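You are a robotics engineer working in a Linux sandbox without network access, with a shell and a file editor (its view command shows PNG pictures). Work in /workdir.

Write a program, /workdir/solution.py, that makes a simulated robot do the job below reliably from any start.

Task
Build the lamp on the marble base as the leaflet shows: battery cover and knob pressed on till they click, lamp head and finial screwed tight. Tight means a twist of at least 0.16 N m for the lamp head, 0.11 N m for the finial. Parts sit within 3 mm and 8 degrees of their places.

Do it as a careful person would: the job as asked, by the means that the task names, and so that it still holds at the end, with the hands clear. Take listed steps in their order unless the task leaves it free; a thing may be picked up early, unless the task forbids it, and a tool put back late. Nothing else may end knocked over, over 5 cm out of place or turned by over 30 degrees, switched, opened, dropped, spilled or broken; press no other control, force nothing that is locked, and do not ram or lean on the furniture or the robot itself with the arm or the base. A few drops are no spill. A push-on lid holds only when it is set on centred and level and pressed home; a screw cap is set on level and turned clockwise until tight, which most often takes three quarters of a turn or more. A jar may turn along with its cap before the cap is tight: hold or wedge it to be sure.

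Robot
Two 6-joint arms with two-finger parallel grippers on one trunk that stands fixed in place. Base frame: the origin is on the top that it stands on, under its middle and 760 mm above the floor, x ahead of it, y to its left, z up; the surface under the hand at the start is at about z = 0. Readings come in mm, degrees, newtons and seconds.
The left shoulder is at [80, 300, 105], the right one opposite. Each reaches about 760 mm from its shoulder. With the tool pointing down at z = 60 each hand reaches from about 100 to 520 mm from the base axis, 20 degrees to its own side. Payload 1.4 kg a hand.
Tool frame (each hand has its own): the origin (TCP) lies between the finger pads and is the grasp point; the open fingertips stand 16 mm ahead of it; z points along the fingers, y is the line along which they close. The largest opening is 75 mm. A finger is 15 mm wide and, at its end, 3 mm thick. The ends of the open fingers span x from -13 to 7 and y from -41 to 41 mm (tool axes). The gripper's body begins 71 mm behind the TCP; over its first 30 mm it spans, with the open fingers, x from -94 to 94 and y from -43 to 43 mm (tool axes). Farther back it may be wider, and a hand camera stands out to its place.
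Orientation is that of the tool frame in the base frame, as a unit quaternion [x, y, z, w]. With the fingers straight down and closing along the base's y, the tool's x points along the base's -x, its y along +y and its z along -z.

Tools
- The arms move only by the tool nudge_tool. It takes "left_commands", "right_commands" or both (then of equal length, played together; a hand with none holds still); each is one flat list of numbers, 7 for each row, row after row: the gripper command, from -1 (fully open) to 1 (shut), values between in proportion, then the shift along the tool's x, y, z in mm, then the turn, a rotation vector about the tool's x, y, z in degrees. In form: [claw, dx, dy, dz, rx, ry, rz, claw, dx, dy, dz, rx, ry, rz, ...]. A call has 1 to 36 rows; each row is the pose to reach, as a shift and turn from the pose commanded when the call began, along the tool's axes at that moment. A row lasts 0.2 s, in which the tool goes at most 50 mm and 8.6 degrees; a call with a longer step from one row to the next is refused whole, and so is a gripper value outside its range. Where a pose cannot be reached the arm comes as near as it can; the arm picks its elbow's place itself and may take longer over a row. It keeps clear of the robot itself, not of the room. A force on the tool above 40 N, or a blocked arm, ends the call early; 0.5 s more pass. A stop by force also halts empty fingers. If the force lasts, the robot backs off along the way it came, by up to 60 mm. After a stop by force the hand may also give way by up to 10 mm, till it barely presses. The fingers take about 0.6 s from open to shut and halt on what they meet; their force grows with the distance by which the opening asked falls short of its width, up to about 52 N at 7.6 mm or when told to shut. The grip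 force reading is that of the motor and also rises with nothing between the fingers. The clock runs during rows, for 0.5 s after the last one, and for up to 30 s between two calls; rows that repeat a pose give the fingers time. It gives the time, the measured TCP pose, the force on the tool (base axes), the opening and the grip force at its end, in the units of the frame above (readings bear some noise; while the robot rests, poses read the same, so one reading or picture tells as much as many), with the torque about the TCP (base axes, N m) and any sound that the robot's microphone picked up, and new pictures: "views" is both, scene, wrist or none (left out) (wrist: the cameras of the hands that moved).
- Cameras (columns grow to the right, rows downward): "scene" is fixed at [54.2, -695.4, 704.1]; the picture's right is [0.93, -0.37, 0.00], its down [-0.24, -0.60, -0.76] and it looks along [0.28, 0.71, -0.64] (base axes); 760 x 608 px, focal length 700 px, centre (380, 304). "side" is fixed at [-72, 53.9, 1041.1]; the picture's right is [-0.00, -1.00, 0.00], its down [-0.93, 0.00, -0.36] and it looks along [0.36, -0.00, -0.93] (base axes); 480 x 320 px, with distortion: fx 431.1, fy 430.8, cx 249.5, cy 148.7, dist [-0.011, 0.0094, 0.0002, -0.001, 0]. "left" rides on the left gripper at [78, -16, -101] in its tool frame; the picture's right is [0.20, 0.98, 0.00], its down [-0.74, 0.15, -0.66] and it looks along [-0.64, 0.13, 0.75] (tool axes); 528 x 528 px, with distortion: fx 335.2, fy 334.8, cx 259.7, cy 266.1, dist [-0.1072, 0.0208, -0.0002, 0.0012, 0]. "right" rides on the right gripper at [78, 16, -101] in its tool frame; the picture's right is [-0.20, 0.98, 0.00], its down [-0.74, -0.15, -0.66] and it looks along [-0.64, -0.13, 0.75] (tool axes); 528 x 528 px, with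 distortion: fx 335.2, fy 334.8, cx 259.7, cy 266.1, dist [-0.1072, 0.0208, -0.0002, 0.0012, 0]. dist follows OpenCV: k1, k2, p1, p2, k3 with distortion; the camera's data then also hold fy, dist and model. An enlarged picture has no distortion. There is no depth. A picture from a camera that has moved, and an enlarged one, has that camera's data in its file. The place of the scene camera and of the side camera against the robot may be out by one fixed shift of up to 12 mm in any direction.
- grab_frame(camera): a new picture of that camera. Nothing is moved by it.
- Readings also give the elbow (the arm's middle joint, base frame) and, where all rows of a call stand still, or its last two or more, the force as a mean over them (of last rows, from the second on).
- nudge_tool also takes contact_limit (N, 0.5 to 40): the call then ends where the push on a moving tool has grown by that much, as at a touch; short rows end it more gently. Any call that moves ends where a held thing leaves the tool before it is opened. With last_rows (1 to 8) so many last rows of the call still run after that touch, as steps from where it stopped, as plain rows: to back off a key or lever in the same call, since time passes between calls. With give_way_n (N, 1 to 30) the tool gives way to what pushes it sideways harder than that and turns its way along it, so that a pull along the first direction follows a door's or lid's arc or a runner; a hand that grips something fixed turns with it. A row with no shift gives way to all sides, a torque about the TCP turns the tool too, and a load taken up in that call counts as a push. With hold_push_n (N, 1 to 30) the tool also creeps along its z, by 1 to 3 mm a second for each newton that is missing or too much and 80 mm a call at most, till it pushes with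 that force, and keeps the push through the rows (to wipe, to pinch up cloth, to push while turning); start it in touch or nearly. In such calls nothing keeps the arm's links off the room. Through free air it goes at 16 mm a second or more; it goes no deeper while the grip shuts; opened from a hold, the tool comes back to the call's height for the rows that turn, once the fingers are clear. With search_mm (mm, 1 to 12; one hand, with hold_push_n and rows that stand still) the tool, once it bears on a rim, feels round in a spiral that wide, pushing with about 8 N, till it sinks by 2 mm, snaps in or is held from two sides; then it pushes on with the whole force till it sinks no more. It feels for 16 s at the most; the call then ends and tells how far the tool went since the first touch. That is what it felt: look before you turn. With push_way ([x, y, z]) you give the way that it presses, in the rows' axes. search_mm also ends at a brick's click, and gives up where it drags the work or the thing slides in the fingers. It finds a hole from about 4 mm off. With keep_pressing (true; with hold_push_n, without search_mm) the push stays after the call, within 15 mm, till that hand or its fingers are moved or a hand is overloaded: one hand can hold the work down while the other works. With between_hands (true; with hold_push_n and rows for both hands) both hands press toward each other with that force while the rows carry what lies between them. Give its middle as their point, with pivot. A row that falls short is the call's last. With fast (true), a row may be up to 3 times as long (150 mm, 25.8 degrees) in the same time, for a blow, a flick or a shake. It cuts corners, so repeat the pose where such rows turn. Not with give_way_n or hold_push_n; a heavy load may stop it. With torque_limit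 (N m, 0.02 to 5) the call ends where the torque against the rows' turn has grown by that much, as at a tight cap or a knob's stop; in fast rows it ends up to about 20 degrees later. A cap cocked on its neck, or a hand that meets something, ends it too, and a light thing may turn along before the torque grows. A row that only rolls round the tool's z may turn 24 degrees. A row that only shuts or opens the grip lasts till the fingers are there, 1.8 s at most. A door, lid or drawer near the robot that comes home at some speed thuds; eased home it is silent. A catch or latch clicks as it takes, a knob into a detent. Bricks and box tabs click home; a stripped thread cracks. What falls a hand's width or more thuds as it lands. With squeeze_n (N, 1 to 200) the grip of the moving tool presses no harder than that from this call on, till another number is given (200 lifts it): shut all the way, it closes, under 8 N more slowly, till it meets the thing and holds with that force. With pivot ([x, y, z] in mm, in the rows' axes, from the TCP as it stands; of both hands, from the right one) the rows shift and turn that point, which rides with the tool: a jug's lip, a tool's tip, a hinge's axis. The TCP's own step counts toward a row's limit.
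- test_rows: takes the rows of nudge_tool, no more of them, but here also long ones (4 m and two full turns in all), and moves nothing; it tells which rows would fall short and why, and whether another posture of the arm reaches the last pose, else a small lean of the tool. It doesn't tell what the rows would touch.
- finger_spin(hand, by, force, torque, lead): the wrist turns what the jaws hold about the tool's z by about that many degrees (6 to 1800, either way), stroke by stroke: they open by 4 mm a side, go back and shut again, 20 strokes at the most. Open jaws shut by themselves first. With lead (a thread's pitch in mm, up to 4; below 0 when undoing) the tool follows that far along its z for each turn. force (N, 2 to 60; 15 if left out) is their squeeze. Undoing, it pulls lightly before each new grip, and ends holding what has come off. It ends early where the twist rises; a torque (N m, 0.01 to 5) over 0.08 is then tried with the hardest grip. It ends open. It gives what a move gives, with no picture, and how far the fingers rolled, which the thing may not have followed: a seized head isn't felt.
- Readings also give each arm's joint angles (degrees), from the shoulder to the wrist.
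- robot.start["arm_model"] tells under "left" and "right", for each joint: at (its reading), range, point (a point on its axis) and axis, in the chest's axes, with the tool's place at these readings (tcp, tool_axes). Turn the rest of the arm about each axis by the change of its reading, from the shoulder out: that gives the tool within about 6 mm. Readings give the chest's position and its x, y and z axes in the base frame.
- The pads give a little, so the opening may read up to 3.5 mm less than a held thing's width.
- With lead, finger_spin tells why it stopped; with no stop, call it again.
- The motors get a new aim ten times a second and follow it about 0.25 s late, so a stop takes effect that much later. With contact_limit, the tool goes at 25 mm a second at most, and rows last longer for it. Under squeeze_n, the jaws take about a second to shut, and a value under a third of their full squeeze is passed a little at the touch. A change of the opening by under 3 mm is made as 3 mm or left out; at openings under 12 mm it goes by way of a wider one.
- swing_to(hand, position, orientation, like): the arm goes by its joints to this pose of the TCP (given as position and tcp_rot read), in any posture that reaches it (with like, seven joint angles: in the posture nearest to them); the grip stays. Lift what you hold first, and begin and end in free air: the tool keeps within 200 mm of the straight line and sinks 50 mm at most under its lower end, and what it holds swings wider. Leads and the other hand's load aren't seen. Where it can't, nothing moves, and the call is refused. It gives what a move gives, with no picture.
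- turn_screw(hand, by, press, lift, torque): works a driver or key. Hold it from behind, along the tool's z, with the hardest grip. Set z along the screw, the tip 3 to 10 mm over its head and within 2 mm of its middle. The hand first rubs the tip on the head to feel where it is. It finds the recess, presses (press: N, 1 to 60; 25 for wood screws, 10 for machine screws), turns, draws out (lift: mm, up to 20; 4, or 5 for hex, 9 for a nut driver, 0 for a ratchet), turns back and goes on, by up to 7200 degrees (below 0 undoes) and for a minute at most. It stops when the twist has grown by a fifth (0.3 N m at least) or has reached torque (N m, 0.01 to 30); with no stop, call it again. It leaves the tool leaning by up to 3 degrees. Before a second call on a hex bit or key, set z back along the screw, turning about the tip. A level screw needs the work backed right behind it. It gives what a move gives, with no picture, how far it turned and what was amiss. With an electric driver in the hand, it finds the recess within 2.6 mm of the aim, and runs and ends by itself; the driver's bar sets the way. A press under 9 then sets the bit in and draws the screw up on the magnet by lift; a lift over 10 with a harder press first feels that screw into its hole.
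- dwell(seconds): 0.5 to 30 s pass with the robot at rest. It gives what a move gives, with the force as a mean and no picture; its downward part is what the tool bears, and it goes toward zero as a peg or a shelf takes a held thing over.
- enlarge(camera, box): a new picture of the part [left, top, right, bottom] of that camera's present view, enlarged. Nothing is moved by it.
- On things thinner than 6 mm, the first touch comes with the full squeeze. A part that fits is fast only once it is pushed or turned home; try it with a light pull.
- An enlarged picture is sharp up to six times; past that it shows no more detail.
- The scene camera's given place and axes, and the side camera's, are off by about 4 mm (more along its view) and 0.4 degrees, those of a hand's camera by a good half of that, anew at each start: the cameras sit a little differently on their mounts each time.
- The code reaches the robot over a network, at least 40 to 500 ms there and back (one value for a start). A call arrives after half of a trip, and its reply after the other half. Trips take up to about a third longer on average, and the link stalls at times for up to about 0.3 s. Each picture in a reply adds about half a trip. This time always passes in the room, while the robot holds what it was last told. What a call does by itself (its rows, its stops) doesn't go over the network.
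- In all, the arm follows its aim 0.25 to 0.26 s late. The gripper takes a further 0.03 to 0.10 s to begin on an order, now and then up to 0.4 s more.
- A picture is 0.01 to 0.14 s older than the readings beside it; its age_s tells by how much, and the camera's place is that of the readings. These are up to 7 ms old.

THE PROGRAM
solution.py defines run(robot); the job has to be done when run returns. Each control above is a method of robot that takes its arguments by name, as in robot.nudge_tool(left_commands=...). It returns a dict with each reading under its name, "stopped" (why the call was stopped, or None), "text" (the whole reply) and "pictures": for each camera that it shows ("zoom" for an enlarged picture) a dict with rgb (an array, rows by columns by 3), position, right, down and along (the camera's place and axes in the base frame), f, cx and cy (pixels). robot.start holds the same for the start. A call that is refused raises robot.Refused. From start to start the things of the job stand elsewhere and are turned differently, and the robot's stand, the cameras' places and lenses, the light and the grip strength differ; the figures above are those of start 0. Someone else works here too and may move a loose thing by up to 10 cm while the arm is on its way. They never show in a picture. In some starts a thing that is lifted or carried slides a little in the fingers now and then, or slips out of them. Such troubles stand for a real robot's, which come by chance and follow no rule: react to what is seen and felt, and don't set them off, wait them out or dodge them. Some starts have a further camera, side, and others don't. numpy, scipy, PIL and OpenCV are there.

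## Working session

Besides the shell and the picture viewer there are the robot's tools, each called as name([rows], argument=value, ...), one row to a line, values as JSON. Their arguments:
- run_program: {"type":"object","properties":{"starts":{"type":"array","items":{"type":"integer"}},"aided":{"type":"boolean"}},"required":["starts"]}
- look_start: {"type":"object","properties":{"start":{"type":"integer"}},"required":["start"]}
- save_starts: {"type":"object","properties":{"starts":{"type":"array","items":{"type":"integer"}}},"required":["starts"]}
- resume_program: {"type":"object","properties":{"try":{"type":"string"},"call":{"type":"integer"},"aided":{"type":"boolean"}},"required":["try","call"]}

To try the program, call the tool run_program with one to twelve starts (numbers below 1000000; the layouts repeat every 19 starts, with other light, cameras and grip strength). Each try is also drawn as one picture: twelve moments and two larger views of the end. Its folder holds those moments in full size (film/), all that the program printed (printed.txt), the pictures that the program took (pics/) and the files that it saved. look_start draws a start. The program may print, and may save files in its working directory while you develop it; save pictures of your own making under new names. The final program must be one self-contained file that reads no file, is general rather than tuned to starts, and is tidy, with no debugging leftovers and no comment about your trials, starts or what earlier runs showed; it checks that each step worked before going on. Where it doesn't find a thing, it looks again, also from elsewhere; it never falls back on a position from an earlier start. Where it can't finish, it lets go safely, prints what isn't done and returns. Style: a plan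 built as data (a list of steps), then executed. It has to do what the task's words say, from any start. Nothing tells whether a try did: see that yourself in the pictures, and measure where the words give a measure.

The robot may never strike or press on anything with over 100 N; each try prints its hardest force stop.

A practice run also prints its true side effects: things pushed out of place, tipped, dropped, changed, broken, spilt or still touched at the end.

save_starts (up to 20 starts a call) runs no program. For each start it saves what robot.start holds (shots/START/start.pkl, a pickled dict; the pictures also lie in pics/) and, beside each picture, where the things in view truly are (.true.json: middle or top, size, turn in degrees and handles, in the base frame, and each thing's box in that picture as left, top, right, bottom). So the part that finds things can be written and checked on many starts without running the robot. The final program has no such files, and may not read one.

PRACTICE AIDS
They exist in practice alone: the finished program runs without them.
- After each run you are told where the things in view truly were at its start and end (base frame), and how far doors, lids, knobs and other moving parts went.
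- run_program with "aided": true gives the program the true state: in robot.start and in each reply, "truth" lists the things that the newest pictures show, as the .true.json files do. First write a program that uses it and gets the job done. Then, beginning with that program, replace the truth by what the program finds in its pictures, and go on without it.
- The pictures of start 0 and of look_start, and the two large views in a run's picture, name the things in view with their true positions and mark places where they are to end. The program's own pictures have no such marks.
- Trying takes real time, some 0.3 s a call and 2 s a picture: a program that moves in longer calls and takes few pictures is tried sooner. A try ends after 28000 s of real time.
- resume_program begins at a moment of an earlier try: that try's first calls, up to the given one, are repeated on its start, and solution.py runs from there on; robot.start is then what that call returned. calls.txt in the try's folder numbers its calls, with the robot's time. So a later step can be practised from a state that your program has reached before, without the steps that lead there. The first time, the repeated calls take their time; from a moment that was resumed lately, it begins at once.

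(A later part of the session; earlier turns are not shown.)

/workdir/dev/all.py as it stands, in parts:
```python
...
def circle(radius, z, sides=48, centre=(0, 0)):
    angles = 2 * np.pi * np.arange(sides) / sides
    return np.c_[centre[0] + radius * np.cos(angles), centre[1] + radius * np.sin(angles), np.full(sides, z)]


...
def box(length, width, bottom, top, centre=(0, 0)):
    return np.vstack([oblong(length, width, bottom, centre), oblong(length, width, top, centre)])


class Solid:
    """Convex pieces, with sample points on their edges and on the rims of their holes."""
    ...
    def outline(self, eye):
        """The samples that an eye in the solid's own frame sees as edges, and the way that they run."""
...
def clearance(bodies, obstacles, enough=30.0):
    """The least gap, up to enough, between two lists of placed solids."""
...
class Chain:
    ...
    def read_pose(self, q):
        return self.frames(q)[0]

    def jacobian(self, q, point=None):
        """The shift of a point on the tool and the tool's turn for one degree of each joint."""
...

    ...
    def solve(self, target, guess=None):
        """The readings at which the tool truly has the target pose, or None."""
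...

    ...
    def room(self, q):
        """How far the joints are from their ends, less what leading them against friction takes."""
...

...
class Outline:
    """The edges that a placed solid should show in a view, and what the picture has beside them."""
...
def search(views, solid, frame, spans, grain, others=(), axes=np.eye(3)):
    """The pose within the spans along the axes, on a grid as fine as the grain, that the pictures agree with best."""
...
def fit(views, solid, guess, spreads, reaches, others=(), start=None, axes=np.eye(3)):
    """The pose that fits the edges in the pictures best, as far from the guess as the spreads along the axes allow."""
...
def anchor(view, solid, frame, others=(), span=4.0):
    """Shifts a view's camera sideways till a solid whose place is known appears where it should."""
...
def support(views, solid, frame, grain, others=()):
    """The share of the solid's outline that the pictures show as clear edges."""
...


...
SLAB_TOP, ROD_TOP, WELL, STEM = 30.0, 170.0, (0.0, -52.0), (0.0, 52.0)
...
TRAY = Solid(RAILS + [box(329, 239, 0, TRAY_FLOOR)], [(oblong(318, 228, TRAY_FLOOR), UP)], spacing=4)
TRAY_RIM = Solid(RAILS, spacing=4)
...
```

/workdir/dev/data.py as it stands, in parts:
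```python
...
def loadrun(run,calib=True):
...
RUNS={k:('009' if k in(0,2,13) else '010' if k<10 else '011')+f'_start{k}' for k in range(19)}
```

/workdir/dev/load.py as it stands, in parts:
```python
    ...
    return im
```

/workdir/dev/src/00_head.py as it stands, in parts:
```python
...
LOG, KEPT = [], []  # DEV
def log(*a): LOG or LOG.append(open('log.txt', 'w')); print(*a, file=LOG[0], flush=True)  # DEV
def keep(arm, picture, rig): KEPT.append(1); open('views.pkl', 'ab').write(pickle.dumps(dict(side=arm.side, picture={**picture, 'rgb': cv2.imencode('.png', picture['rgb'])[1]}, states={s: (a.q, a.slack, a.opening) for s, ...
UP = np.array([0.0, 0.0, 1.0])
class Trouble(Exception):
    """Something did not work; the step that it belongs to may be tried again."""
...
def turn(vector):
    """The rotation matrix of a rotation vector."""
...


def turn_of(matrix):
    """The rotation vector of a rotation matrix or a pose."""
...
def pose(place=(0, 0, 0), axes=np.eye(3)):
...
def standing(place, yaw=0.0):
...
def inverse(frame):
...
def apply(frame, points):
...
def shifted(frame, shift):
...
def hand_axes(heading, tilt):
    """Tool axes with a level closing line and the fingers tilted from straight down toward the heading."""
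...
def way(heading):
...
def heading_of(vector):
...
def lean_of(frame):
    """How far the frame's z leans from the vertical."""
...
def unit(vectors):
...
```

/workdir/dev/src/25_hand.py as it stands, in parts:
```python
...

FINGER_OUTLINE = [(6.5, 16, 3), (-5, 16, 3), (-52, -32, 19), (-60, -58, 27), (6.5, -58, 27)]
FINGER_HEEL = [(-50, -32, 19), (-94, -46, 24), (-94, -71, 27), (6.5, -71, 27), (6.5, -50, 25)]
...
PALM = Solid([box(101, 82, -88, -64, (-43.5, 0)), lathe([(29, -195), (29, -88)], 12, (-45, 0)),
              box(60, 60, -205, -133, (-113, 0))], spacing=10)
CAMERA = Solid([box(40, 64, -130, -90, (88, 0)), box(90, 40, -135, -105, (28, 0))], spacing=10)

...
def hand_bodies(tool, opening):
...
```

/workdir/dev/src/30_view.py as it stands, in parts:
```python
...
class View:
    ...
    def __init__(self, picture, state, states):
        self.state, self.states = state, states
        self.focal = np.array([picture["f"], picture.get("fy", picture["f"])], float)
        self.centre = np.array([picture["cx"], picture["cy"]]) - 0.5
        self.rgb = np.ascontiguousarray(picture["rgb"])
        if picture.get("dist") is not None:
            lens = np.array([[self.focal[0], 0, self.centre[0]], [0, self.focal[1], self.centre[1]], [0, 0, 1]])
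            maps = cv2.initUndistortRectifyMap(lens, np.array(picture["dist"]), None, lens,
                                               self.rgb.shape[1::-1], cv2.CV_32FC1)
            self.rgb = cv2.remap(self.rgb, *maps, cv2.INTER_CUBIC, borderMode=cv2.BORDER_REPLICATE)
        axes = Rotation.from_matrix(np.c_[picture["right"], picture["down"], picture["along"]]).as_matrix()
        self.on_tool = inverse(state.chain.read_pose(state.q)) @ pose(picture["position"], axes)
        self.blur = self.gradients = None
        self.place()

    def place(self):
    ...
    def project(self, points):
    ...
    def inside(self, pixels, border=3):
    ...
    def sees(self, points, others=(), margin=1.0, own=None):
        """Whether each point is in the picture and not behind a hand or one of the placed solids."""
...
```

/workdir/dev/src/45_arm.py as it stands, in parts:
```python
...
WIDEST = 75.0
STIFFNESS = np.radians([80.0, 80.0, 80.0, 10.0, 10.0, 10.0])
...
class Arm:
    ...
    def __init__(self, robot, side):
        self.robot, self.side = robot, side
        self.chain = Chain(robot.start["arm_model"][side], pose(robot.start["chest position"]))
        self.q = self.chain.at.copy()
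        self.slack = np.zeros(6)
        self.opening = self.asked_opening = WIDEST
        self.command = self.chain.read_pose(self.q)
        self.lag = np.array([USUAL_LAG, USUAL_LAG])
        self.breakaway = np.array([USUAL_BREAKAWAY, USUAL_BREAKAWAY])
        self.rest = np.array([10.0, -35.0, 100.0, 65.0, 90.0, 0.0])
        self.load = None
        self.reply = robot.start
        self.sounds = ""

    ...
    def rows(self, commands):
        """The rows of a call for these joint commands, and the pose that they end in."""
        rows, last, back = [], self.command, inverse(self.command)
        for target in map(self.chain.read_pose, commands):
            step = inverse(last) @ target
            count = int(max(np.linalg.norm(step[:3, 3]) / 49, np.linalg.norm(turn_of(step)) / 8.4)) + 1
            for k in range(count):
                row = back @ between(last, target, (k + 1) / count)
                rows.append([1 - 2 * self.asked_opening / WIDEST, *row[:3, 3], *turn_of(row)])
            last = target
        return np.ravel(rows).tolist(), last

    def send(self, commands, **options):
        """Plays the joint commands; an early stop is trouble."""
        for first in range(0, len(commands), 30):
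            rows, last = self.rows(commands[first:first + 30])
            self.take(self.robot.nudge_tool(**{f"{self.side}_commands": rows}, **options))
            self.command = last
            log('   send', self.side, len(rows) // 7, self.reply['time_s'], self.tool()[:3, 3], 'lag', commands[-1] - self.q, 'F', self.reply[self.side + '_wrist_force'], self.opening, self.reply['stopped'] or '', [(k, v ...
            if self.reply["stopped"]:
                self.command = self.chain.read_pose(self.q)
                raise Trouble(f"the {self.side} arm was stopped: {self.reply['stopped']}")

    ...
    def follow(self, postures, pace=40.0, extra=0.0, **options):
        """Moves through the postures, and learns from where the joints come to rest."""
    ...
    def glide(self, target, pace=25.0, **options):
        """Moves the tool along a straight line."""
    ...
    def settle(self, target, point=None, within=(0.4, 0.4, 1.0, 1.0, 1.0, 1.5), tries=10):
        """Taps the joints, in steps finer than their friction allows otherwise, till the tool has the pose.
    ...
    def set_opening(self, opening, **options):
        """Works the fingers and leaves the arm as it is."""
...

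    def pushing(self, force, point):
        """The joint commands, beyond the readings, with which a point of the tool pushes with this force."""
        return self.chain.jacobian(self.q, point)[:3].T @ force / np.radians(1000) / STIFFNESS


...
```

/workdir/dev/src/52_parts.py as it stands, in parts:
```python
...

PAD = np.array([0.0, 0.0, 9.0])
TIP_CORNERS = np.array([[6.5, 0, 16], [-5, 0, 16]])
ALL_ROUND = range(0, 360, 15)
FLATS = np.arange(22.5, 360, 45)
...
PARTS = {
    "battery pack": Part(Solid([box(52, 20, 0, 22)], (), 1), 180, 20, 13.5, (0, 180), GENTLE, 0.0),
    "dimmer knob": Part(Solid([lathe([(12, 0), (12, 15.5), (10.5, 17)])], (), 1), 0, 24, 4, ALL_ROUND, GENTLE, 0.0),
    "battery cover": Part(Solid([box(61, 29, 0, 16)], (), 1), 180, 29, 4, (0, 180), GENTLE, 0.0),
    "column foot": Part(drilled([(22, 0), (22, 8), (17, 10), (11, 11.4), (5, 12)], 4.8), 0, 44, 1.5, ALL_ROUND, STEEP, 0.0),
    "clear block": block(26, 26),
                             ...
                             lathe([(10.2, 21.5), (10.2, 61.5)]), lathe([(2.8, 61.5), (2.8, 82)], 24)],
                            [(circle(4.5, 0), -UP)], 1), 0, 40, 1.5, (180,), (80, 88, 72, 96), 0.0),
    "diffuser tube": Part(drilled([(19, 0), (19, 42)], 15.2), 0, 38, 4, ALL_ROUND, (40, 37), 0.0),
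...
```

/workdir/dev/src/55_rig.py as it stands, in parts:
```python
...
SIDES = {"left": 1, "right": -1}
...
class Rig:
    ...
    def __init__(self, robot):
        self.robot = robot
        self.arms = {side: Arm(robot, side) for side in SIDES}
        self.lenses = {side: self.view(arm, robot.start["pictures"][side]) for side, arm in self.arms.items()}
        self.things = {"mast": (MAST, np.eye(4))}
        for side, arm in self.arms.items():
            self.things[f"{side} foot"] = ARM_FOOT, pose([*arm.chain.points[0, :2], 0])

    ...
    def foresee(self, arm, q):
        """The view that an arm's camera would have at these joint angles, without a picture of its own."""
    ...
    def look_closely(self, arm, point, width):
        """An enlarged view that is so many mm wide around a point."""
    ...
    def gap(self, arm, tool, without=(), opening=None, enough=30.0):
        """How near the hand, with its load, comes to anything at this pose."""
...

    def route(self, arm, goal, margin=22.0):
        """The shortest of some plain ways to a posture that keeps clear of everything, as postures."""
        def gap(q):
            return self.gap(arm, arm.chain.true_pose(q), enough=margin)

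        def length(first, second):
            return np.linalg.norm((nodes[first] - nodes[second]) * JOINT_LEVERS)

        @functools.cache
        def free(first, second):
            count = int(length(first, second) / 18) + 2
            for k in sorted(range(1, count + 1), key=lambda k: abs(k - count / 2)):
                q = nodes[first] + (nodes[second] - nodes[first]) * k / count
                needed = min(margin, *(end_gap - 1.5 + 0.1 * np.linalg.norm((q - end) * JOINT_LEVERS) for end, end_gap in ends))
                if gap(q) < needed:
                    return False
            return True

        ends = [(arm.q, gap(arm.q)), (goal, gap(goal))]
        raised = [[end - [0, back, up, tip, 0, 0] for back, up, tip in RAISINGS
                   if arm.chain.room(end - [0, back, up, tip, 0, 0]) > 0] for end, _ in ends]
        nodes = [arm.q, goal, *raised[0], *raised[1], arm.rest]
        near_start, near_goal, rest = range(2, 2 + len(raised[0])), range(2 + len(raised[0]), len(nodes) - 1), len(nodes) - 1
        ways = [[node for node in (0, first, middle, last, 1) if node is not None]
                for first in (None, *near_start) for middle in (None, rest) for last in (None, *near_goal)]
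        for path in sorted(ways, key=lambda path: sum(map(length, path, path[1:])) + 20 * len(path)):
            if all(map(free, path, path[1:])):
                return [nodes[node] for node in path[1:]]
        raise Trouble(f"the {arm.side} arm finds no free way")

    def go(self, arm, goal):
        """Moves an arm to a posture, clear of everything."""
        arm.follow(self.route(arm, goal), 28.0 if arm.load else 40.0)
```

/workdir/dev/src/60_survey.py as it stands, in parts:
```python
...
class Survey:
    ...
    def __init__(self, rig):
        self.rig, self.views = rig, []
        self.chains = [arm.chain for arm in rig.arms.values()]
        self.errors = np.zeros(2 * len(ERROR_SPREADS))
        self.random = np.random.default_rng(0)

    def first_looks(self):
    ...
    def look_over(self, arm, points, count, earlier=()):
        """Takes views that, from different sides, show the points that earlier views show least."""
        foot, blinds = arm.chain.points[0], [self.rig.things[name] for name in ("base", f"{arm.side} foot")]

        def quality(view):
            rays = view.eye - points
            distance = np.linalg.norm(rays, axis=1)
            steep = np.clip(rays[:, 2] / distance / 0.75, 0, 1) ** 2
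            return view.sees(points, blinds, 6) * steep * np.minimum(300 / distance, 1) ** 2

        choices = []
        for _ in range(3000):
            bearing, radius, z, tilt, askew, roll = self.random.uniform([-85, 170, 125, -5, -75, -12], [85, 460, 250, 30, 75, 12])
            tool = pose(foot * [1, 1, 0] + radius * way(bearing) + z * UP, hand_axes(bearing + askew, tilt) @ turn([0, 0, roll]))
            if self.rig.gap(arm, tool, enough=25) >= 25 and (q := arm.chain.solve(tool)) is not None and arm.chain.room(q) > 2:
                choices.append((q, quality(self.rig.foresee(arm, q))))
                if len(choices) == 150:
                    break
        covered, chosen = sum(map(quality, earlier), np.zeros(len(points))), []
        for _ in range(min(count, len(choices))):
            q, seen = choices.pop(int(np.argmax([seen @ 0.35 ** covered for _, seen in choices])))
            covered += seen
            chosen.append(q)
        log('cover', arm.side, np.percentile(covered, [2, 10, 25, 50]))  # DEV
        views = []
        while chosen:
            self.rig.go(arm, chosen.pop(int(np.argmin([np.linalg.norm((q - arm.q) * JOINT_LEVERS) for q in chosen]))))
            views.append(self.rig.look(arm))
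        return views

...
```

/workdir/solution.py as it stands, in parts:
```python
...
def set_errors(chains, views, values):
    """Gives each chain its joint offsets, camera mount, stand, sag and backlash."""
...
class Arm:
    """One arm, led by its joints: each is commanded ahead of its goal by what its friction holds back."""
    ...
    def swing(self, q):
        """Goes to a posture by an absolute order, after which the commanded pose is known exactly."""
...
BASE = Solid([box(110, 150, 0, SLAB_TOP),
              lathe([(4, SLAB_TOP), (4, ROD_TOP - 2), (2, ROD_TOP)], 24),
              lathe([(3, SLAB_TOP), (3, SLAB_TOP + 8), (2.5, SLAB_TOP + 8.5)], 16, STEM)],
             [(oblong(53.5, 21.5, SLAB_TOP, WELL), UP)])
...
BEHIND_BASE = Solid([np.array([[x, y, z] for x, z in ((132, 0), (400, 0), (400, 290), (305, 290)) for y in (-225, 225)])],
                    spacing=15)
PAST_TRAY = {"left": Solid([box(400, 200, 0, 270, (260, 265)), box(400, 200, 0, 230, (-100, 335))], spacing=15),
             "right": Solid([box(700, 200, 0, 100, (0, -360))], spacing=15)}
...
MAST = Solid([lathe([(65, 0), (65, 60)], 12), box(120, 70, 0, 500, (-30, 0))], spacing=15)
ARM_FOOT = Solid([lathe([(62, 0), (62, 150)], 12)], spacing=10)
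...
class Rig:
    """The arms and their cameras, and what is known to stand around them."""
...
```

```bash
cd /workdir/dev && python3 - <<'EOF'
def sub(f,a,b):
    s=open(f).read();assert s.count(a)==1,(f,a,s.count(a));open(f,'w').write(s.replace(a,b))
sub('src/25_hand.py',"CAMERA = Solid([box(40, 64, -130, -90, (88, 0)), box(90, 40, -135, -105, (28, 0))], spacing=10)",
"""CAMERA = Solid([apply(pose([78, 0, -101], turn([0, -40, 0])), box(34, 70, -30, 0)), box(90, 40, -135, -105, (28, 0))],
               spacing=10)""")
sub('src/45_arm.py','''        self.load = None
''','''        self.load, self.weight = None, 0.0
''')
sub('src/45_arm.py','''        for target in map(self.chain.read_pose, commands):
            step''','''        for q in commands:
            target = self.chain.read_pose(q + self.pushing(q, self.weight * UP))
            step''')
sub('src/45_arm.py','''    def pushing(self, force, point):
        """The joint commands, beyond the readings, with which a point of the tool pushes with this force."""
        return self.chain.jacobian(self.q, point)[:3].T @ force / np.radians(1000) / STIFFNESS
''','''    def pushing(self, q, force, point=PAD):
        """The joint commands, beyond a posture, with which a point in the tool frame pushes with this force."""
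        return self.chain.jacobian(q, apply(self.chain.read_pose(q), point))[:3].T @ force / np.radians(1000) / STIFFNESS
''')
sub('src/52_parts.py','''PAD = np.array([0.0, 0.0, 9.0])
TIP_CORNERS = np.array([[6.5, 0, 16], [-5, 0, 16]])
''','')
sub('src/25_hand.py','''FINGER_OUTLINE =''','''PAD = np.array([0.0, 0.0, 9.0])
TIP_CORNERS = np.array([[6.5, 0, 16], [-5, 0, 16]])
FINGER_OUTLINE =''')
sub('src/55_rig.py','''    def route(self''','''    def comfort(self, arm, tool, opening, without=()):
        """How well an empty hand can work at a pose close to things, or minus infinity if it cannot."""
        q = arm.chain.solve(tool)
        if q is None or arm.chain.room(q) < 0.5:
            return -np.inf
        palm, *fingers = hand_bodies(tool, opening)
        things = [thing for name, thing in self.things.items() if name not in without]
        body_gap = clearance([palm, (CAMERA, tool)], things, min(20, apply(tool, CAMERA.corners)[:, 2].min()))
        if body_gap < 4:
            return -np.inf
        finger_gap = clearance(fingers, [(TRAY_RIM if solid is TRAY else solid, frame) for solid, frame in things], 8)
        if finger_gap < 0.8:
            return -np.inf
        return -10 / finger_gap - 40 / body_gap - 10 / (1 + min(arm.chain.room(q), 15)) - abs(q[4] - 90) / 30

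    def vantage(self, arm, point, merit, distances=(200, 300), tilts=(10, 70), count=40):
        """The posture, of some that look at a point from these distances, whose view has the most merit."""
        on_tool, found = self.lenses[arm.side].on_tool, []
        bearing = heading_of(point - arm.chain.points[0])
        for _ in range(60 * count):
            askew, tilt, distance, up, aside = self.random.uniform([-75, tilts[0], distances[0], 8, -12],
                                                                   [75, tilts[1], distances[1], 26, 12])
            axes = hand_axes(bearing + askew, tilt)
            tool = pose(point - axes @ (on_tool[:3, 3] + distance * turn([aside, -up, 0])[:, 2]), axes)
            if self.gap(arm, tool, enough=25) >= 25 and (q := arm.chain.solve(tool)) is not None and arm.chain.room(q) > 2:
                found.append(q)
                if len(found) == count:
                    break
        if not found:
            raise Trouble(f"the {arm.side} hand finds no place to look from")
        if self.gap(arm, arm.tool(), enough=20) >= 20:
            found.append(arm.q)
        return max(found, key=lambda q: merit(self.foresee(arm, q)) * (1.3 if q is arm.q else 1))

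    def route(self''')
sub('src/55_rig.py','''        self.things = {"mast"''','''        self.random = np.random.default_rng(0)
        self.things = {"mast"''')
sub('src/55_rig.py','''        """Moves an arm to a posture, clear of everything."""
        arm.follow(self.route(arm, goal), 28.0 if arm.load else 40.0)''','''        """Moves an arm to a posture, clear of everything."""
        if goal is None:
            raise Trouble(f"the {arm.side} arm does not reach that far")
        if np.abs(goal - arm.q).max() > 0.5:
            arm.follow(self.route(arm, goal), 28.0 if arm.load else 40.0)''')
sub('src/60_survey.py','''        self.random = np.random.default_rng(0)
''','')
sub('src/60_survey.py','self.random.uniform','self.rig.random.uniform')
EOF
cat > src/70_hands.py <<'EOF'


# ---------------------------------------------------------------- taking and setting down

HOVER = 40.0
PLAY = 12.0


@dataclass
class Hold:
    """A way to hold a part: the arm, and the tool's pose in the part's frame."""
    arm: Arm
    grip: np.ndarray
    worth: float


class Hands:
    """Takes parts up, measures how they sit in the fingers, and sets them down."""

    def __init__(self, rig):
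        self.rig, self.things = rig, rig.things

    def others(self, *without):
        """What may hide a thing from a camera."""
        return [thing for name, thing in self.things.items() if name not in without and (name in PARTS or name == "base")]

    def holds(self, name, frame):
        """The ways in which a part at that pose can be taken or set down from above."""
        part, found = PARTS[name], []
        for arm, (rank, tilt), heading in itertools.product(self.rig.arms.values(), enumerate(part.tilts), part.headings):
            grip = part.grip(heading, tilt)
            worth = self.rig.comfort(arm, frame @ grip, part.width + PLAY, [name])
            if worth > -np.inf:
                worth += 0.3 * self.rig.comfort(arm, shifted(frame @ grip, HOVER * UP), part.width + PLAY, [name])
            if worth > -np.inf:
                found.append(Hold(arm, grip, worth - rank))
        return found

    def locate(self, arm, name, span):
        """Measures a part's pose, near where it is thought to be, in a close view."""
        part, frame = PARTS[name], self.things[name][1]
        view = self.rig.look_closely(arm, apply(frame, part.solid.middle), 2 * part.solid.bound + 2 * span + 10)
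        yaw = 1.0 if part.period or lean_of(frame) > 20 else 0.0
        start = search([view], part.solid, frame, [span, span, 0, 0, 0, 4 * yaw], 0.7, self.others(name))
        frame = fit([view], part.solid, frame, [10, 10, 0.7, 0, 0, 10 * yaw], [1.5, 1, 0.6], self.others(name), start)
        sure = support([view], part.solid, frame, 0.4, self.others(name))
        log('    locate', name, (frame - self.things[name][1])[:3, 3], turn_of(frame @ inverse(self.things[name][1])), 'support', round(sure, 2)); show(view, [(part.solid, frame)])  # DEV
        if sure < 0.3:
            raise Trouble(f"the {name} is not where it was")
        self.things[name] = part.solid, frame
        return frame

    def take(self, name, hold):
        arm, part = hold.arm, PARTS[name]
        arm.asked_opening = min(part.width + PLAY + 4, WIDEST)
        self.rig.go(arm, arm.chain.solve(shifted(self.things[name][1] @ hold.grip, HOVER * UP)))
        tool = self.locate(arm, name, 5) @ hold.grip
        arm.glide(shifted(tool, 5 * UP))
        tool = self.locate(arm, name, 2) @ hold.grip
        arm.settle(tool, PAD, (1, 1, 0.8, 1.5, 1.5, 1.5))
        arm.set_opening(0, squeeze_n=20)
        log('    gripped', name, arm.opening, arm.reply[arm.side + '_grip_force'])  # DEV
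        if not -4.5 < arm.opening - part.width < 2.5:
            raise Trouble(f"the fingers missed the {name}")
        arm.load, arm.weight = (part.solid, inverse(arm.tool()) @ self.things.pop(name)[1]), part.weight
        arm.glide(shifted(arm.tool(), HOVER * UP))
        self.inspect(arm, name)

    def inspect(self, arm, name):
        """Measures how the part sits in the fingers."""
        solid, held = arm.load
        frame, axes = arm.tool() @ held, arm.tool()[:3, :3]
        view = self.rig.look_closely(arm, apply(frame, solid.middle), 2 * solid.bound + 14)
        start = search([view], solid, frame, [4, 3, 4, 0, 0, 0], 0.7, axes=axes)
        seen = fit([view], solid, frame, [2, 1.5, 2, 1, 5, 1], [1.5, 1, 0.6], (), start, axes)
        sure = support([view], solid, seen, 0.4)
        log('    inspect', name, (seen - frame)[:3, 3] @ axes, turn_of(seen @ inverse(frame)) @ axes, 'held y', apply(inverse(arm.tool()) @ seen, solid.middle)[1].round(2), 'support', round(sure, 2)); show(view, [(solid, seen), (CAMERA, self.rig.other(arm).tool())])  # DEV
        if sure < 0.3:
            raise Trouble(f"the {name} is not in the fingers as it should be")
        arm.load = solid, inverse(arm.tool()) @ seen

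    def let_go(self, arm, name, frame=None):
        """Opens the fingers and draws them back."""
        solid, held = arm.load
        self.things[name] = solid, arm.tool() @ held if frame is None else frame
        arm.load, arm.weight = None, 0.0
        arm.set_opening(PARTS[name].width + PLAY)
        arm.glide(shifted(arm.tool(), 15 * UP - 35 * arm.tool()[:3, 2]))
EOF
cat > src/80_lamp.py <<'EOF'


# ---------------------------------------------------------------- building the lamp

@dataclass
class Step:
    """A part, its seat in the frame of the base, and how it gets there."""
    name: str
    seat: tuple
    entry: float        # the height of the part's foot at which it meets its guide
    guide: str          # the thing that it goes onto or into
    finish: str = "release"


class Builder:
    def __init__(self, rig):
        self.rig, self.things, self.hands = rig, rig.things, Hands(rig)

    def seat(self, step, yaw=0.0, height=None):
        return self.things["base"][1] @ standing([*step.seat[:2], step.seat[2] if height is None else height], yaw)

    def best_yaw(self, step, hold, known):
        """The turn of the part on its seat that suits a hold best, and how well."""
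        part = PARTS[step.name]

        def worth(yaw):
            tool = self.seat(step, yaw, step.entry) @ hold.grip
            key = hold.arm.side, *tool[:3].round(2).ravel()
            if key not in known:
                known[key] = self.rig.comfort(hold.arm, tool, part.width + PLAY, [step.name])
                if known[key] > -np.inf:
                    known[key] += 0.2 * self.rig.comfort(hold.arm, shifted(tool, 8 * UP), part.width, [step.name])
            return known[key]

        yaw = max(np.arange(0, 360, part.period or 15), key=worth)
        return yaw, worth(yaw)

    def fetch(self, step):
        known = {}
        ways = [(hold, *self.best_yaw(step, hold, known)) for hold in self.hands.holds(step.name, self.things[step.name][1])]
        hold, yaw, worth = max(ways, key=lambda way: way[0].worth + way[2], default=(None, 0, -np.inf))
        if worth == -np.inf:
            raise Trouble(f"no grip takes the {step.name} to its seat")
        log('  hold', hold.arm.side, 'tilt', round(180 - lean_of(hold.grip)), 'worth', hold.worth, worth, 'yaw', yaw)  # DEV
        other = self.rig.other(hold.arm)
        self.rig.go(other, other.rest)
        self.hands.take(step.name, hold)
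        return hold.arm, yaw

    def watch(self, arm, step, goal):
        """Puts the other hand where it sees the part and its guide from another side."""
        watcher, (solid, held) = self.rig.other(arm), arm.load
        point = goal[:3, 3]
        own = unit((point - self.rig.foresee(arm, arm.q).eye)[:2])

        def merit(view):
            sight = unit((point - view.eye)[:2])
            edges = Outline(view, solid, goal, self.hands.others())
            guide = Outline(view, *self.things[step.guide], self.hands.others() + [(solid, goal)],
                            lambda points: np.linalg.norm(apply(self.things[step.guide][1], points) - point, axis=1) < 40)
            across = [each.lengths @ each.normals[:, 0] ** 2 for each in (edges, guide)]
            return abs(own[0] * sight[1] - own[1] * sight[0]) * np.sqrt(across[0] * across[1]) * view.inside(view.project(point), 70)

        self.rig.go(watcher, self.rig.vantage(watcher, point, merit))

    def measure(self, arm, step, point):
        """Measures the held part against its guide with both cameras."""
        solid, held = arm.load
        frame, axes = arm.tool() @ held, arm.tool()[:3, :3]
        views = [self.rig.look_closely(each, point, 2 * solid.bound + 40) for each in (arm, self.rig.other(arm))]
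        for view in views:
            anchor(view, *self.things[step.guide], self.hands.others() + [(solid, frame)])
        start = search(views, solid, frame, [3.5, 3.5, 3.5, 0, 0, 0], 0.7, self.hands.others())
        seen = fit(views, solid, frame, [2, 2, 2, 1, 3, 1], [1.5, 1, 0.6], self.hands.others(), start, axes)
        sure = [support([view], solid, seen, 0.4, self.hands.others()) for view in views]
        log('    measure', (seen - frame)[:3, 3], turn_of(seen @ inverse(frame)), 'support', np.round(sure, 2), 'off', (inverse(self.seat(step)) @ seen)[:3, 3]); [show(view, [(solid, seen), self.things[step.guide]]) for view in views]  # DEV
        if max(sure) < 0.3:
            raise Trouble(f"the {step.name} is not in the fingers as it should be")
        arm.load = solid, inverse(arm.tool()) @ seen
        return seen

    def bring(self, arm, goal, within=(0.4, 0.4, 1.0, 1.0, 1.0, 1.5)):
        """Settles the held part on a pose."""
        held = arm.load[1]
        return arm.settle(goal @ inverse(held), held[:3, 3], within)

    def enter(self, arm, step, yaw):
        """Lines the held part up over its guide and lowers it a little way on."""
        over = self.seat(step, yaw, step.entry + 4)
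        self.rig.go(arm, arm.chain.solve(shifted(over, 8 * UP) @ inverse(arm.load[1])))
        self.watch(arm, step, over)
        self.measure(arm, step, over[:3, 3])
        self.bring(arm, over)
        self.measure(arm, step, over[:3, 3])
        self.bring(arm, over)
        self.bring(arm, shifted(over, -4 * UP), (0.6, 0.6, 1.0, 1.5, 1.5, 2))
        self.bring(arm, shifted(over, -8 * UP), (1, 1, 1.5, 2, 2, 3))

    def lower(self, arm, step, yaw):
        """Lowers the part till it is seated or the palm comes near the rod."""
        goal = self.seat(step, yaw) @ inverse(arm.load[1])
        while clearance([(PALM, goal)], self.hands.others()) < 5:
            goal = shifted(goal, 3 * UP)
        arm.glide(goal, 12)
        log('    lowered', (inverse(self.seat(step)) @ arm.tool() @ arm.load[1])[:3, 3], 'wanted', (inverse(self.seat(step)) @ goal @ arm.load[1])[:3, 3])  # DEV

    def check(self, arm, step, yaw):
        """Measures how far a part is from its seat."""
        solid, seat = PARTS[step.name].solid, self.seat(step, yaw)
        views = [self.rig.look_closely(each, apply(seat, solid.middle), 2 * solid.bound + 50) for each in self.rig.arms.values()]
        for view in views:
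            anchor(view, *self.things["base"], self.hands.others())
        start = search(views, solid, seat, [2, 2, 4, 0, 0, 0], 0.7, self.hands.others(step.name))
        seen = fit(views, solid, seat, [1, 1, 3, 1, 1, 5], [1.5, 1, 0.6], self.hands.others(step.name), start)
        log('    check', (seen - seat)[:3, 3], turn_of(seen @ inverse(seat)), [round(support([view], solid, seen, 0.4, self.hands.others(step.name)), 2) for view in views]); [show(view, [(solid, seen), self.things['base']]) for view in views]  # DEV

    def do(self, step):
        arm, yaw = self.fetch(step)
        self.enter(arm, step, yaw)
        self.lower(arm, step, yaw)
        self.hands.let_go(arm, step.name, self.seat(step, yaw))
        self.check(arm, step, yaw)


PLAN = [
    Step("battery pack", (*WELL, 18), SLAB_TOP, "base"),
    Step("dimmer knob", (*STEM, 30), 38.5, "base", "press"),
    Step("battery cover", (*WELL, 30), 40, "battery pack", "press"),
    Step("column foot", (0, 0, 30), ROD_TOP, "base"),
    Step("clear block", (0, 0, 42), ROD_TOP, "base"),
    Step("first ring", (0, 0, 68), ROD_TOP, "base"),
    Step("amber block", (0, 0, 78), ROD_TOP, "base"),
    Step("second ring", (0, 0, 102), ROD_TOP, "base"),
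    Step("green block", (0, 0, 112), ROD_TOP, "base"),
    Step("third ring", (0, 0, 132), ROD_TOP, "base"),
    Step("red bead", (0, 0, 142), ROD_TOP, "base"),
    Step("lamp head", (0, 0, 160), ROD_TOP, "base", "screw"),
    Step("diffuser tube", (0, 0, 175.5), 242, "lamp head"),
    Step("lampshade", (0, 0, 145.5), 166, "lamp head"),
    Step("finial", (0, 0, 232.5), 242, "lampshade", "screw"),
]
EOF
cat >> src/00_head.py <<'EOF'
def show(view, items):  # DEV
    im = view.rgb[..., ::-1].copy()  # DEV
    for (solid, frame), colour in zip(items, [(0, 255, 0), (0, 0, 255), (255, 0, 0)]):  # DEV
        points = apply(frame, solid.outline(apply(inverse(frame), view.eye))[0])  # DEV
        for u in view.project(points[view.sees(points, items, own=solid)]): cv2.circle(im, tuple((u * 16).astype(int)), 12, colour, -1, cv2.LINE_AA, 4)  # DEV
    cv2.imwrite(f'v{view.number:03d}.jpg', im)  # DEV
EOF
python3 - <<'EOF'
def sub(f,a,b):
    s=open(f).read();assert s.count(a)==1,(f,a,s.count(a));open(f,'w').write(s.replace(a,b))
sub('/workdir/dev/src/30_view.py',"        self.blur = self.gradients = None\n","        self.blur = self.gradients = None\n        self.number = len(KEPT) - 1  # DEV\n")
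sub('/workdir/dev/src/00_head.py',"errors=getattr(rig, 'errors', None))))","errors=getattr(rig, 'errors', None), things={n: f for n, (_, f) in getattr(rig, 'things', {}).items()}, held={s: a.load and a.load[1] for s, a in rig.arms.items()})))")
EOF
cat > prior.py <<'EOF'
"""poses of the parts from truth + survey views -> ck/<run>.pkl"""
from data import *
def truth_frame(t):
    n=t['name']
    if n=='lamp head':
        ax=turn([0,0,t['yaw']])@turn([0,t['tilt'],0]);return pose(t['centre']-41*ax[:,2],ax)
    F=standing([*t['centre'][:2],t['foot_top_z'][0]],t['yaw']+90*('batt' in n))
    if t['tilt']>45:F=standing([*t['centre'][:2],t['centre'][2]],t['yaw']+90)@pose(axes=turn([90,0,0]))@pose([0,0,-11])
    return F
def priors(sv,V):
    rings=iter(['first ring','second ring','third ring']);P={};seen=set()
    for t in sv['truth']:
        if t['name']=='spacer ring':n=next(rings)
        elif t['name'] in PARTS:n=t['name']
        else:continue
        P[n]=truth_frame(t)
    out={};d=np.zeros(3)
    for n in sorted(P,key=lambda n:'block' in n):
        F=P[n];S=PARTS[n].solid;near=[v for v in V[2:32] if v.sees(F[None,:3,3],margin=20)[0]];yaw=bool(PARTS[n].period or n=='lamp head') and n!='lampshade'
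        F=max([search(near,S,shifted(F,[x,y,0]),[6,6,0,0,0,0],1.5) for x in(-6,6) for y in(-6,6)],key=lambda F:support(near,S,F,1.5))
        F=fit(near,S,F,[3,3,0,0,0,3*yaw],[2,1.5]);out[n]=F
        print(f'{n:14}',(F-P[n])[:2,3],len(near),round(support(near,S,F,1),2),end=' | ')
    return out
if __name__=='__main__':
    import os;os.makedirs('ck',exist_ok=True)
    for k in map(int,sys.argv[1:]):
        start,sv,ch,V=loadrun(RUNS[k]);T={**sv['things'],**priors(sv,V)};print()
        for p in start['pictures'].values():p['rgb']=np.zeros_like(p['rgb'])
        pickle.dump(dict(start=start,errors=sv['errors'],things=T,step=0,arms=None),open(f'ck/L{k}.pkl','wb'))
EOF
python3 prior.py 6
```

```text
column foot    [-12.91   6.08] 5 0.71 | first ring     [-14.29   5.92] 3 0.68 | second ring    [-11.     6.63] 8 0.37 | third ring     [-12.06   8.61] 3 0.54 | red bead       [-12.23  10.59] 9 0.29 | battery pack   [-11.73   8.3 ] 5 0.29 | diffuser tube  [-14.23   4.92] 3 0.73 | lampshade      [-12.48   7.82] 7 0.28 | battery cover  [-13.43   5.92] 6 0.51 | dimmer knob    [5.25 9.34] 7 0.25 | lamp head      [-12.29   9.44] 7 0.34 | finial         [-14.43   4.41] 2 0.51 | clear block    [-12.85   8.  ] 6 0.28 | amber block    [-7.09  8.41] 8 0.26 | green block    [-10.05   6.36] 8 0.29 | 
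```

```bash
cd /workdir/dev && python3 - <<'EOF'
s=open('prior.py').read()
i=s.index("    out={};d=np.zeros(3)");j=s.index("    return out")
s=s[:i]+'''    out={};D=[]
    for n in ('column foot','diffuser tube','battery cover','first ring','third ring'):
        F=P[n];S=PARTS[n].solid;near=[v for v in V[2:32] if v.sees(F[None,:3,3],margin=20)[0]]
        D.append((max([search(near,S,shifted(F,[x,y,0]),[6,6,0,0,0,0],1.5) for x in(-12,0,12) for y in(-12,0,12)],key=lambda F:support(near,S,F,1.5))-F)[:3,3])
    d=np.median(D,0);oth=[(PARTS[n].solid,shifted(F,d)) for n,F in P.items()]
    for n in P:
        F=shifted(P[n],d);S=PARTS[n].solid;near=[v for v in V[2:32] if v.sees(F[None,:3,3],oth,margin=1,own=S)[0]];yaw=bool(PARTS[n].period or n=='lamp head') and n!='lampshade'
        F=search(near,S,F,[5,5,0,0,0,0],1.2,oth)
        F=fit(near,S,F,[3,3,0,0,0,3*yaw],[2,1.5],oth);out[n]=F
        print(f'{n[:10]:10}',(F-P[n])[:2,3].round(1),len(near),round(support(near,S,F,1,oth),2),end=' | ')
'''+s[j:]
open('prior.py','w').write(s)
EOF
python3 prior.py 6
cat > harness.py <<'EOF'
import base64, zlib, traceback
class Spy:
    def __init__(s, r, start, n): s.r = r; s.start = start; s.Refused = r.Refused; s.n = n
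    def __getattr__(s, name):
        def f(**k):
            s.n += 1; return getattr(s.r, name)(**k)
        return f
ARM_KEYS = 'q slack opening asked_opening command lag breakaway weight'.split()
def solid_of(n):
    return PARTS[n].solid if n in PARTS else {'base': BASE, 'mast': MAST, 'behind base': BEHIND_BASE}.get(n) or (ARM_FOOT if 'foot' in n else PAST_TRAY[n.split()[1]] if 'past' in n else TRAY)
def snapshot(rig, step, **more):
    n = rig.robot.n
    pickle.dump(dict(start=rig.robot.start, errors=rig.errors, things={n: f for n, (_, f) in rig.things.items()}, step=step, calls=n, more=more,
                     arms={s: {**{k: getattr(a, k) for k in ARM_KEYS}, 'load': a.load and ([n for n in PARTS if PARTS[n].solid is a.load[0]][0], a.load[1])} for s, a in rig.arms.items()}), open(f'ck{n}.pkl', 'wb'))
    log('CHECKPOINT', n, 'next step', step, more.keys())
def restore(robot, ck):
    rig = Rig(Spy(robot, ck['start'], ck.get('calls', 70))); rig.errors = ck['errors']
    pickle.dump(ck['start'], open('start.pkl', 'wb'))
    set_errors([a.chain for a in rig.arms.values()], [], rig.errors)
    rig.things.clear(); rig.things.update({n: (solid_of(n), f) for n, f in ck['things'].items()})
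    for s, a in rig.arms.items():
        if ck['arms']:
            for k in ARM_KEYS: setattr(a, k, ck['arms'][s][k])
            a.load = ck['arms'][s]['load'] and (PARTS[ck['arms'][s]['load'][0]].solid, ck['arms'][s]['load'][1])
        else:
            a.swing(a.rest - [0, 2, 0, 0, 0, 0])
    return rig
EOF
cat > build.py <<'EOF'
import glob,sys,re,base64,zlib,pickle
"""python3 dev/build.py [final | exp.py [checkpoint.pkl]]"""
src=''.join(open(f).read() for f in sorted(glob.glob('/workdir/dev/src/*.py')))
arg=sys.argv[1] if len(sys.argv)>1 else ''
if arg=='final':
    src=''.join(l for l in src.splitlines(True) if not l.rstrip().endswith('# DEV'))
elif arg:
    src+='\n\n'+open('/workdir/dev/harness.py').read()+open('/workdir/dev/'+arg).read()
    if len(sys.argv)>2:
        raw=open(sys.argv[2],'rb').read();print('calls',pickle.loads(raw).get('calls',70),'step',pickle.loads(raw)['step'])
        src+='\nCK = pickle.loads(zlib.decompress(base64.b64decode(%r)))\n'%base64.b64encode(zlib.compress(raw)).decode()
compile(src,'solution.py','exec');open('/workdir/solution.py','w').write(src);print(len(src.splitlines()),'lines')
EOF
cat > t16.py <<'EOF'
from data import *
exec(open('harness.py').read())
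class Fake:
    Refused=Exception
def offline(ck):
    A.keep=lambda *a:None
    ck=pickle.load(open(ck,'rb'));Arm.swing=lambda s,q:setattr(s,'q',q)
    return restore(Fake(),ck)
if __name__=='__main__':
  for k in sys.argv[1:]:
    rig=offline(f'ck/L{k}.pkl');b=Builder(rig)
    for step in PLAN:
        t0=time.time();known={};H=b.hands.holds(step.name,b.things[step.name][1]);ways=[(h,*b.best_yaw(step,h,known)) for h in H]
        ok=[w for w in ways if w[2]>-np.inf];s=''
        if ok:h,yaw,w=max(ok,key=lambda w:w[0].worth+w[2]);s=f'{h.arm.side} tilt {180-lean_of(h.grip):.0f} worth {h.worth:.1f} {w:.1f}'
        print(k,step.name,len(H),len(ok),s,round(time.time()-t0,1));b.things[step.name]=PARTS[step.name].solid,b.seat(step)
EOF
python3 t16.py 6
```

```text
column foo [-15.    6.3] 9 0.64 | clear bloc [-15.3   7.5] 11 0.31 | first ring [-14.9   6.3] 8 0.59 | amber bloc [-20.3   3.6] 16 0.36 | second rin [-18.7   5.1] 14 0.44 | green bloc [-20.5   9.8] 10 0.38 | third ring [-12.2   8.8] 5 0.51 | red bead   [-21.    9.8] 15 0.47 | battery pa [-17.5   5.4] 8 0.64 | diffuser t [-14.7   5.2] 6 0.7 | lampshade  [-19.3   6.3] 13 0.49 | battery co [-16.1   5.2] 7 0.67 | dimmer kno [-16.    4.6] 8 0.52 | lamp head  [-15.9   8.6] 17 0.43 | finial     [-16.7   3.9] 4 0.67 | 
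6 battery pack 9 9 left tilt 15 worth -5.6 -11.0 0.3
6 dimmer knob 35 35 left tilt 8 worth -7.3 -6.8 2.3
6 battery cover 8 0  0.2
6 column foot 58 58 left tilt 38 worth -5.1 -4.7 2.2
6 clear block 8 8 right tilt 38 worth -6.7 -5.1 0.5
6 first ring 41 41 left tilt 38 worth -5.3 -4.7 2.1
6 amber block 10 10 right tilt 38 worth -5.7 -5.1 0.6
6 second ring 54 54 left tilt 38 worth -5.4 -4.7 2.0
6 green block 13 13 right tilt 38 worth -5.9 -5.1 0.6
6 third ring 30 30 right tilt 38 worth -6.6 -4.8 1.5
6 red bead 9 9 right tilt 38 worth -6.6 -4.8 1.4
6 lamp head 0 0  0.1
6 diffuser tube 35 35 right tilt 40 worth -5.4 -4.8 1.3
6 lampshade 33 33 right tilt 58 worth -5.1 -5.1 2.0
6 finial 6 6 left tilt 42 worth -6.9 -4.7 1.2
```

```bash
cd /workdir/dev && python3 - <<'EOF'
def sub(f,a,b,n=1):
    s=open(f).read();assert s.count(a)==n,(f,a,s.count(a));open(f,'w').write(s.replace(a,b))
sub('src/52_parts.py',"1.5, (180,), (80","1.5, (0,), (80")
sub('src/70_hands.py',"PLAY = 12.0","PLAY, EASE = 12.0, 7.0")
sub('src/70_hands.py',"arm.set_opening(PARTS[name].width + PLAY)","arm.set_opening(PARTS[name].width + EASE)")
sub('src/80_lamp.py',"tool, part.width + PLAY, [step.name])","tool, part.width + EASE, [step.name])")
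sub('src/55_rig.py',"- abs(q[4] - 90) / 30","- abs(q[4] - 90) / 30 - across / 15")
sub('src/55_rig.py',"""        return -10 / finger_gap""","""        across = max(0, -SIDES[arm.side] * heading_of(tool[:3, 3] - arm.chain.points[0]) - 25)
        return -10 / finger_gap""")
sub('src/45_arm.py',"[(k, v) for k, v in self.reply.items() if 'reach' in k or 'sound' in k] or '')","[(k, v) for k, v in self.reply.items() if 'reach' in k or 'sound' in k] or '', [l for l in self.reply['text'].splitlines() if any(w in l.lower() for w in ('click', 'thud', 'sound', 'crack'))] or '')")
sub('src/80_lamp.py','''    def check(self''','''    def press(self, arm, step, yaw):
        """Pushes the held part down, harder and harder, till it clicks."""
        arm.set_opening(0, squeeze_n=45)
        q = arm.chain.solve(self.seat(step, yaw) @ inverse(arm.load[1]), arm.q)
        arm.sounds = ""
        for force in (4, 8, 12, 16, 20, 24, 28, 32):
            arm.send([q + arm.pushing(q, -share * force * UP) for share in (0.9, 1, 1, 1)])
            seen = inverse(self.seat(step, yaw)) @ arm.tool() @ arm.load[1]; log('    press', force, seen[:3, 3], turn_of(seen), arm.sounds)  # DEV
            if "click" in arm.sounds:
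                break
        arm.send([q + arm.pushing(q, -share * force * UP) for share in (0.7, 0.4, 0.1, 0, 0)])

    def check(self''')
sub('src/80_lamp.py','''        self.hands.let_go(arm, step.name, self.seat''','''        if step.finish == "press":
            self.press(arm, step, yaw)
        self.hands.let_go(arm, step.name, self.seat''')
EOF
cat > e3.py <<'EOF'
LAST = 5
def run(robot):
    rig = restore(robot, CK); b = Builder(rig)
    try:
        for k in range(CK['step'], LAST):
            log('STEP', PLAN[k].name); b.do(PLAN[k]); snapshot(rig, k + 1)
    except Exception: log(traceback.format_exc()); print(traceback.format_exc()[-300:])
EOF
python3 t16.py 6 | cut -c1-70 | tr '\n' ';'; python3 build.py e3.py ck/L6.pkl
```

```text
6 battery pack 9 9 left tilt 15 worth -5.6 -11.4 0.2;6 dimmer knob 35 35 left tilt 8 worth -7.3 -7.6 1.8;6 battery cover 8 8 left tilt 15 worth -5.7 -13.4 0.2;6 column foot 58 58 right tilt 38 worth -5.3 -6.4 2.3;6 clear block 8 8 right tilt 38 worth -6.7 -6.7 0.8;6 first ring 41 41 right tilt 38 worth -6.4 -6.4 2.2;6 amber block 10 10 right tilt 38 worth -5.7 -6.7 0.9;6 second ring 54 54 right tilt 38 worth -5.2 -6.4 3.8;6 green block 13 13 right tilt 38 worth -5.9 -6.7 0.9;6 third ring 30 30 right tilt 38 worth -6.6 -6.4 2.5;6 red bead 9 9 right tilt 38 worth -6.6 -6.4 2.0;6 lamp head 1 1 right tilt 96 worth -9.0 -6.6 0.2;6 diffuser tube 35 35 left tilt 40 worth -7.7 -5.8 1.8;6 lampshade 33 33 left tilt 58 worth -5.6 -5.8 2.0;6 finial 6 6 left tilt 42 worth -6.9 -5.8 0.9;calls 70 step 0
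1413 lines
```

resume_program(try="010_start6", call=70, aided=true)

```text
start 6: the program ran to its end; ended at 226 s after 39 calls; force stops 0; side effects: none; picture: runs/012_start6/film.png
truly, at the start (base frame, mm): column foot middle [322.0, -214.0, 11.0], turned -92.0 degrees; clear block middle [357.0, -300.0, 18.0], turned 50.0 degrees; spacer ring middle [271.0, -244.0, 10.0], turned -106.0 degrees; amber block middle [504.0, -128.0, 17.0], turned -20.0 degrees; spacer ring middle [391.0, -162.0, 10.0], turned 77.0 degrees; green block middle [490.0, -280.0, 15.0], turned 104.0 degrees; spacer ring middle [348.0, -370.0, 5.0], turned -55.0 degrees; red bead middle [505.0, -337.0, 9.0], turned 119.0 degrees; battery pack middle [289.0, 302.0, 16.0], turned 9.0 degrees; diffuser tube middle [235.0, 171.0, 26.0], turned -84.0 degrees; lampshade middle [420.0, 278.0, 49.0], turned -87.0 degrees; battery cover middle [295.0, 218.0, 13.0], turned -177.0 degrees; dimmer knob middle [244.0, 331.0, 14.0], turned -83.0 degrees; lamp head middle [480.0, -211.0, 19.0], turned 17.0 degrees; finial middle [239.0, 390.0, 12.0], turned -28.0 degrees; lamp parts tray middle [346.0, 253.0, 6.0], turned -84.0 degrees
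truly, at the end (base frame, mm): column foot middle [322.0, -214.0, 11.0], turned -92.0 degrees; clear block middle [357.0, -300.0, 18.0], turned 50.0 degrees; spacer ring middle [271.0, -244.0, 10.0], turned -106.0 degrees; amber block middle [504.0, -128.0, 17.0], turned -20.0 degrees; spacer ring middle [391.0, -162.0, 10.0], turned 77.0 degrees; green block middle [490.0, -280.0, 15.0], turned 104.0 degrees; spacer ring middle [348.0, -370.0, 5.0], turned -55.0 degrees; red bead middle [505.0, -337.0, 9.0], turned 119.0 degrees; battery pack middle [407.0, -41.0, 42.0], turned -142.0 degrees; diffuser tube middle [235.0, 171.0, 26.0], turned -84.0 degrees; lampshade middle [420.0, 278.0, 49.0], turned -87.0 degrees; battery cover middle [295.0, 218.0, 13.0], turned -177.0 degrees; dimmer knob middle [244.0, 331.0, 14.0], turned -83.0 degrees; lamp head middle [480.0, -211.0, 19.0], turned 17.0 degrees; finial middle [239.0, 390.0, 12.0], turned -28.0 degrees; marble lamp base middle [402.0, 23.0, 85.0], turned -84.0 degrees
truly, parts that move: kettle lid turns from 0 (shut) to 82 (open) degrees: -0 at the start, -0 to -0 on the way, -0 at the end
.tool(), 15 * UP - 35 * arm.tool()[:3, 2]))
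    ~~~~~~~~~^^^^^^^^^^^^^^^^^^^^^^^^^^^^^^^^^^^^^^^^^^^^^^^^^^^^^^^
  File "solution.py", line 716, in glide
    raise Trouble(f"the {self.side} arm does not reach {target[:3, 3].round()}")
<run_path>.Trouble: the left arm does not reach [382. -20. 156.]
```

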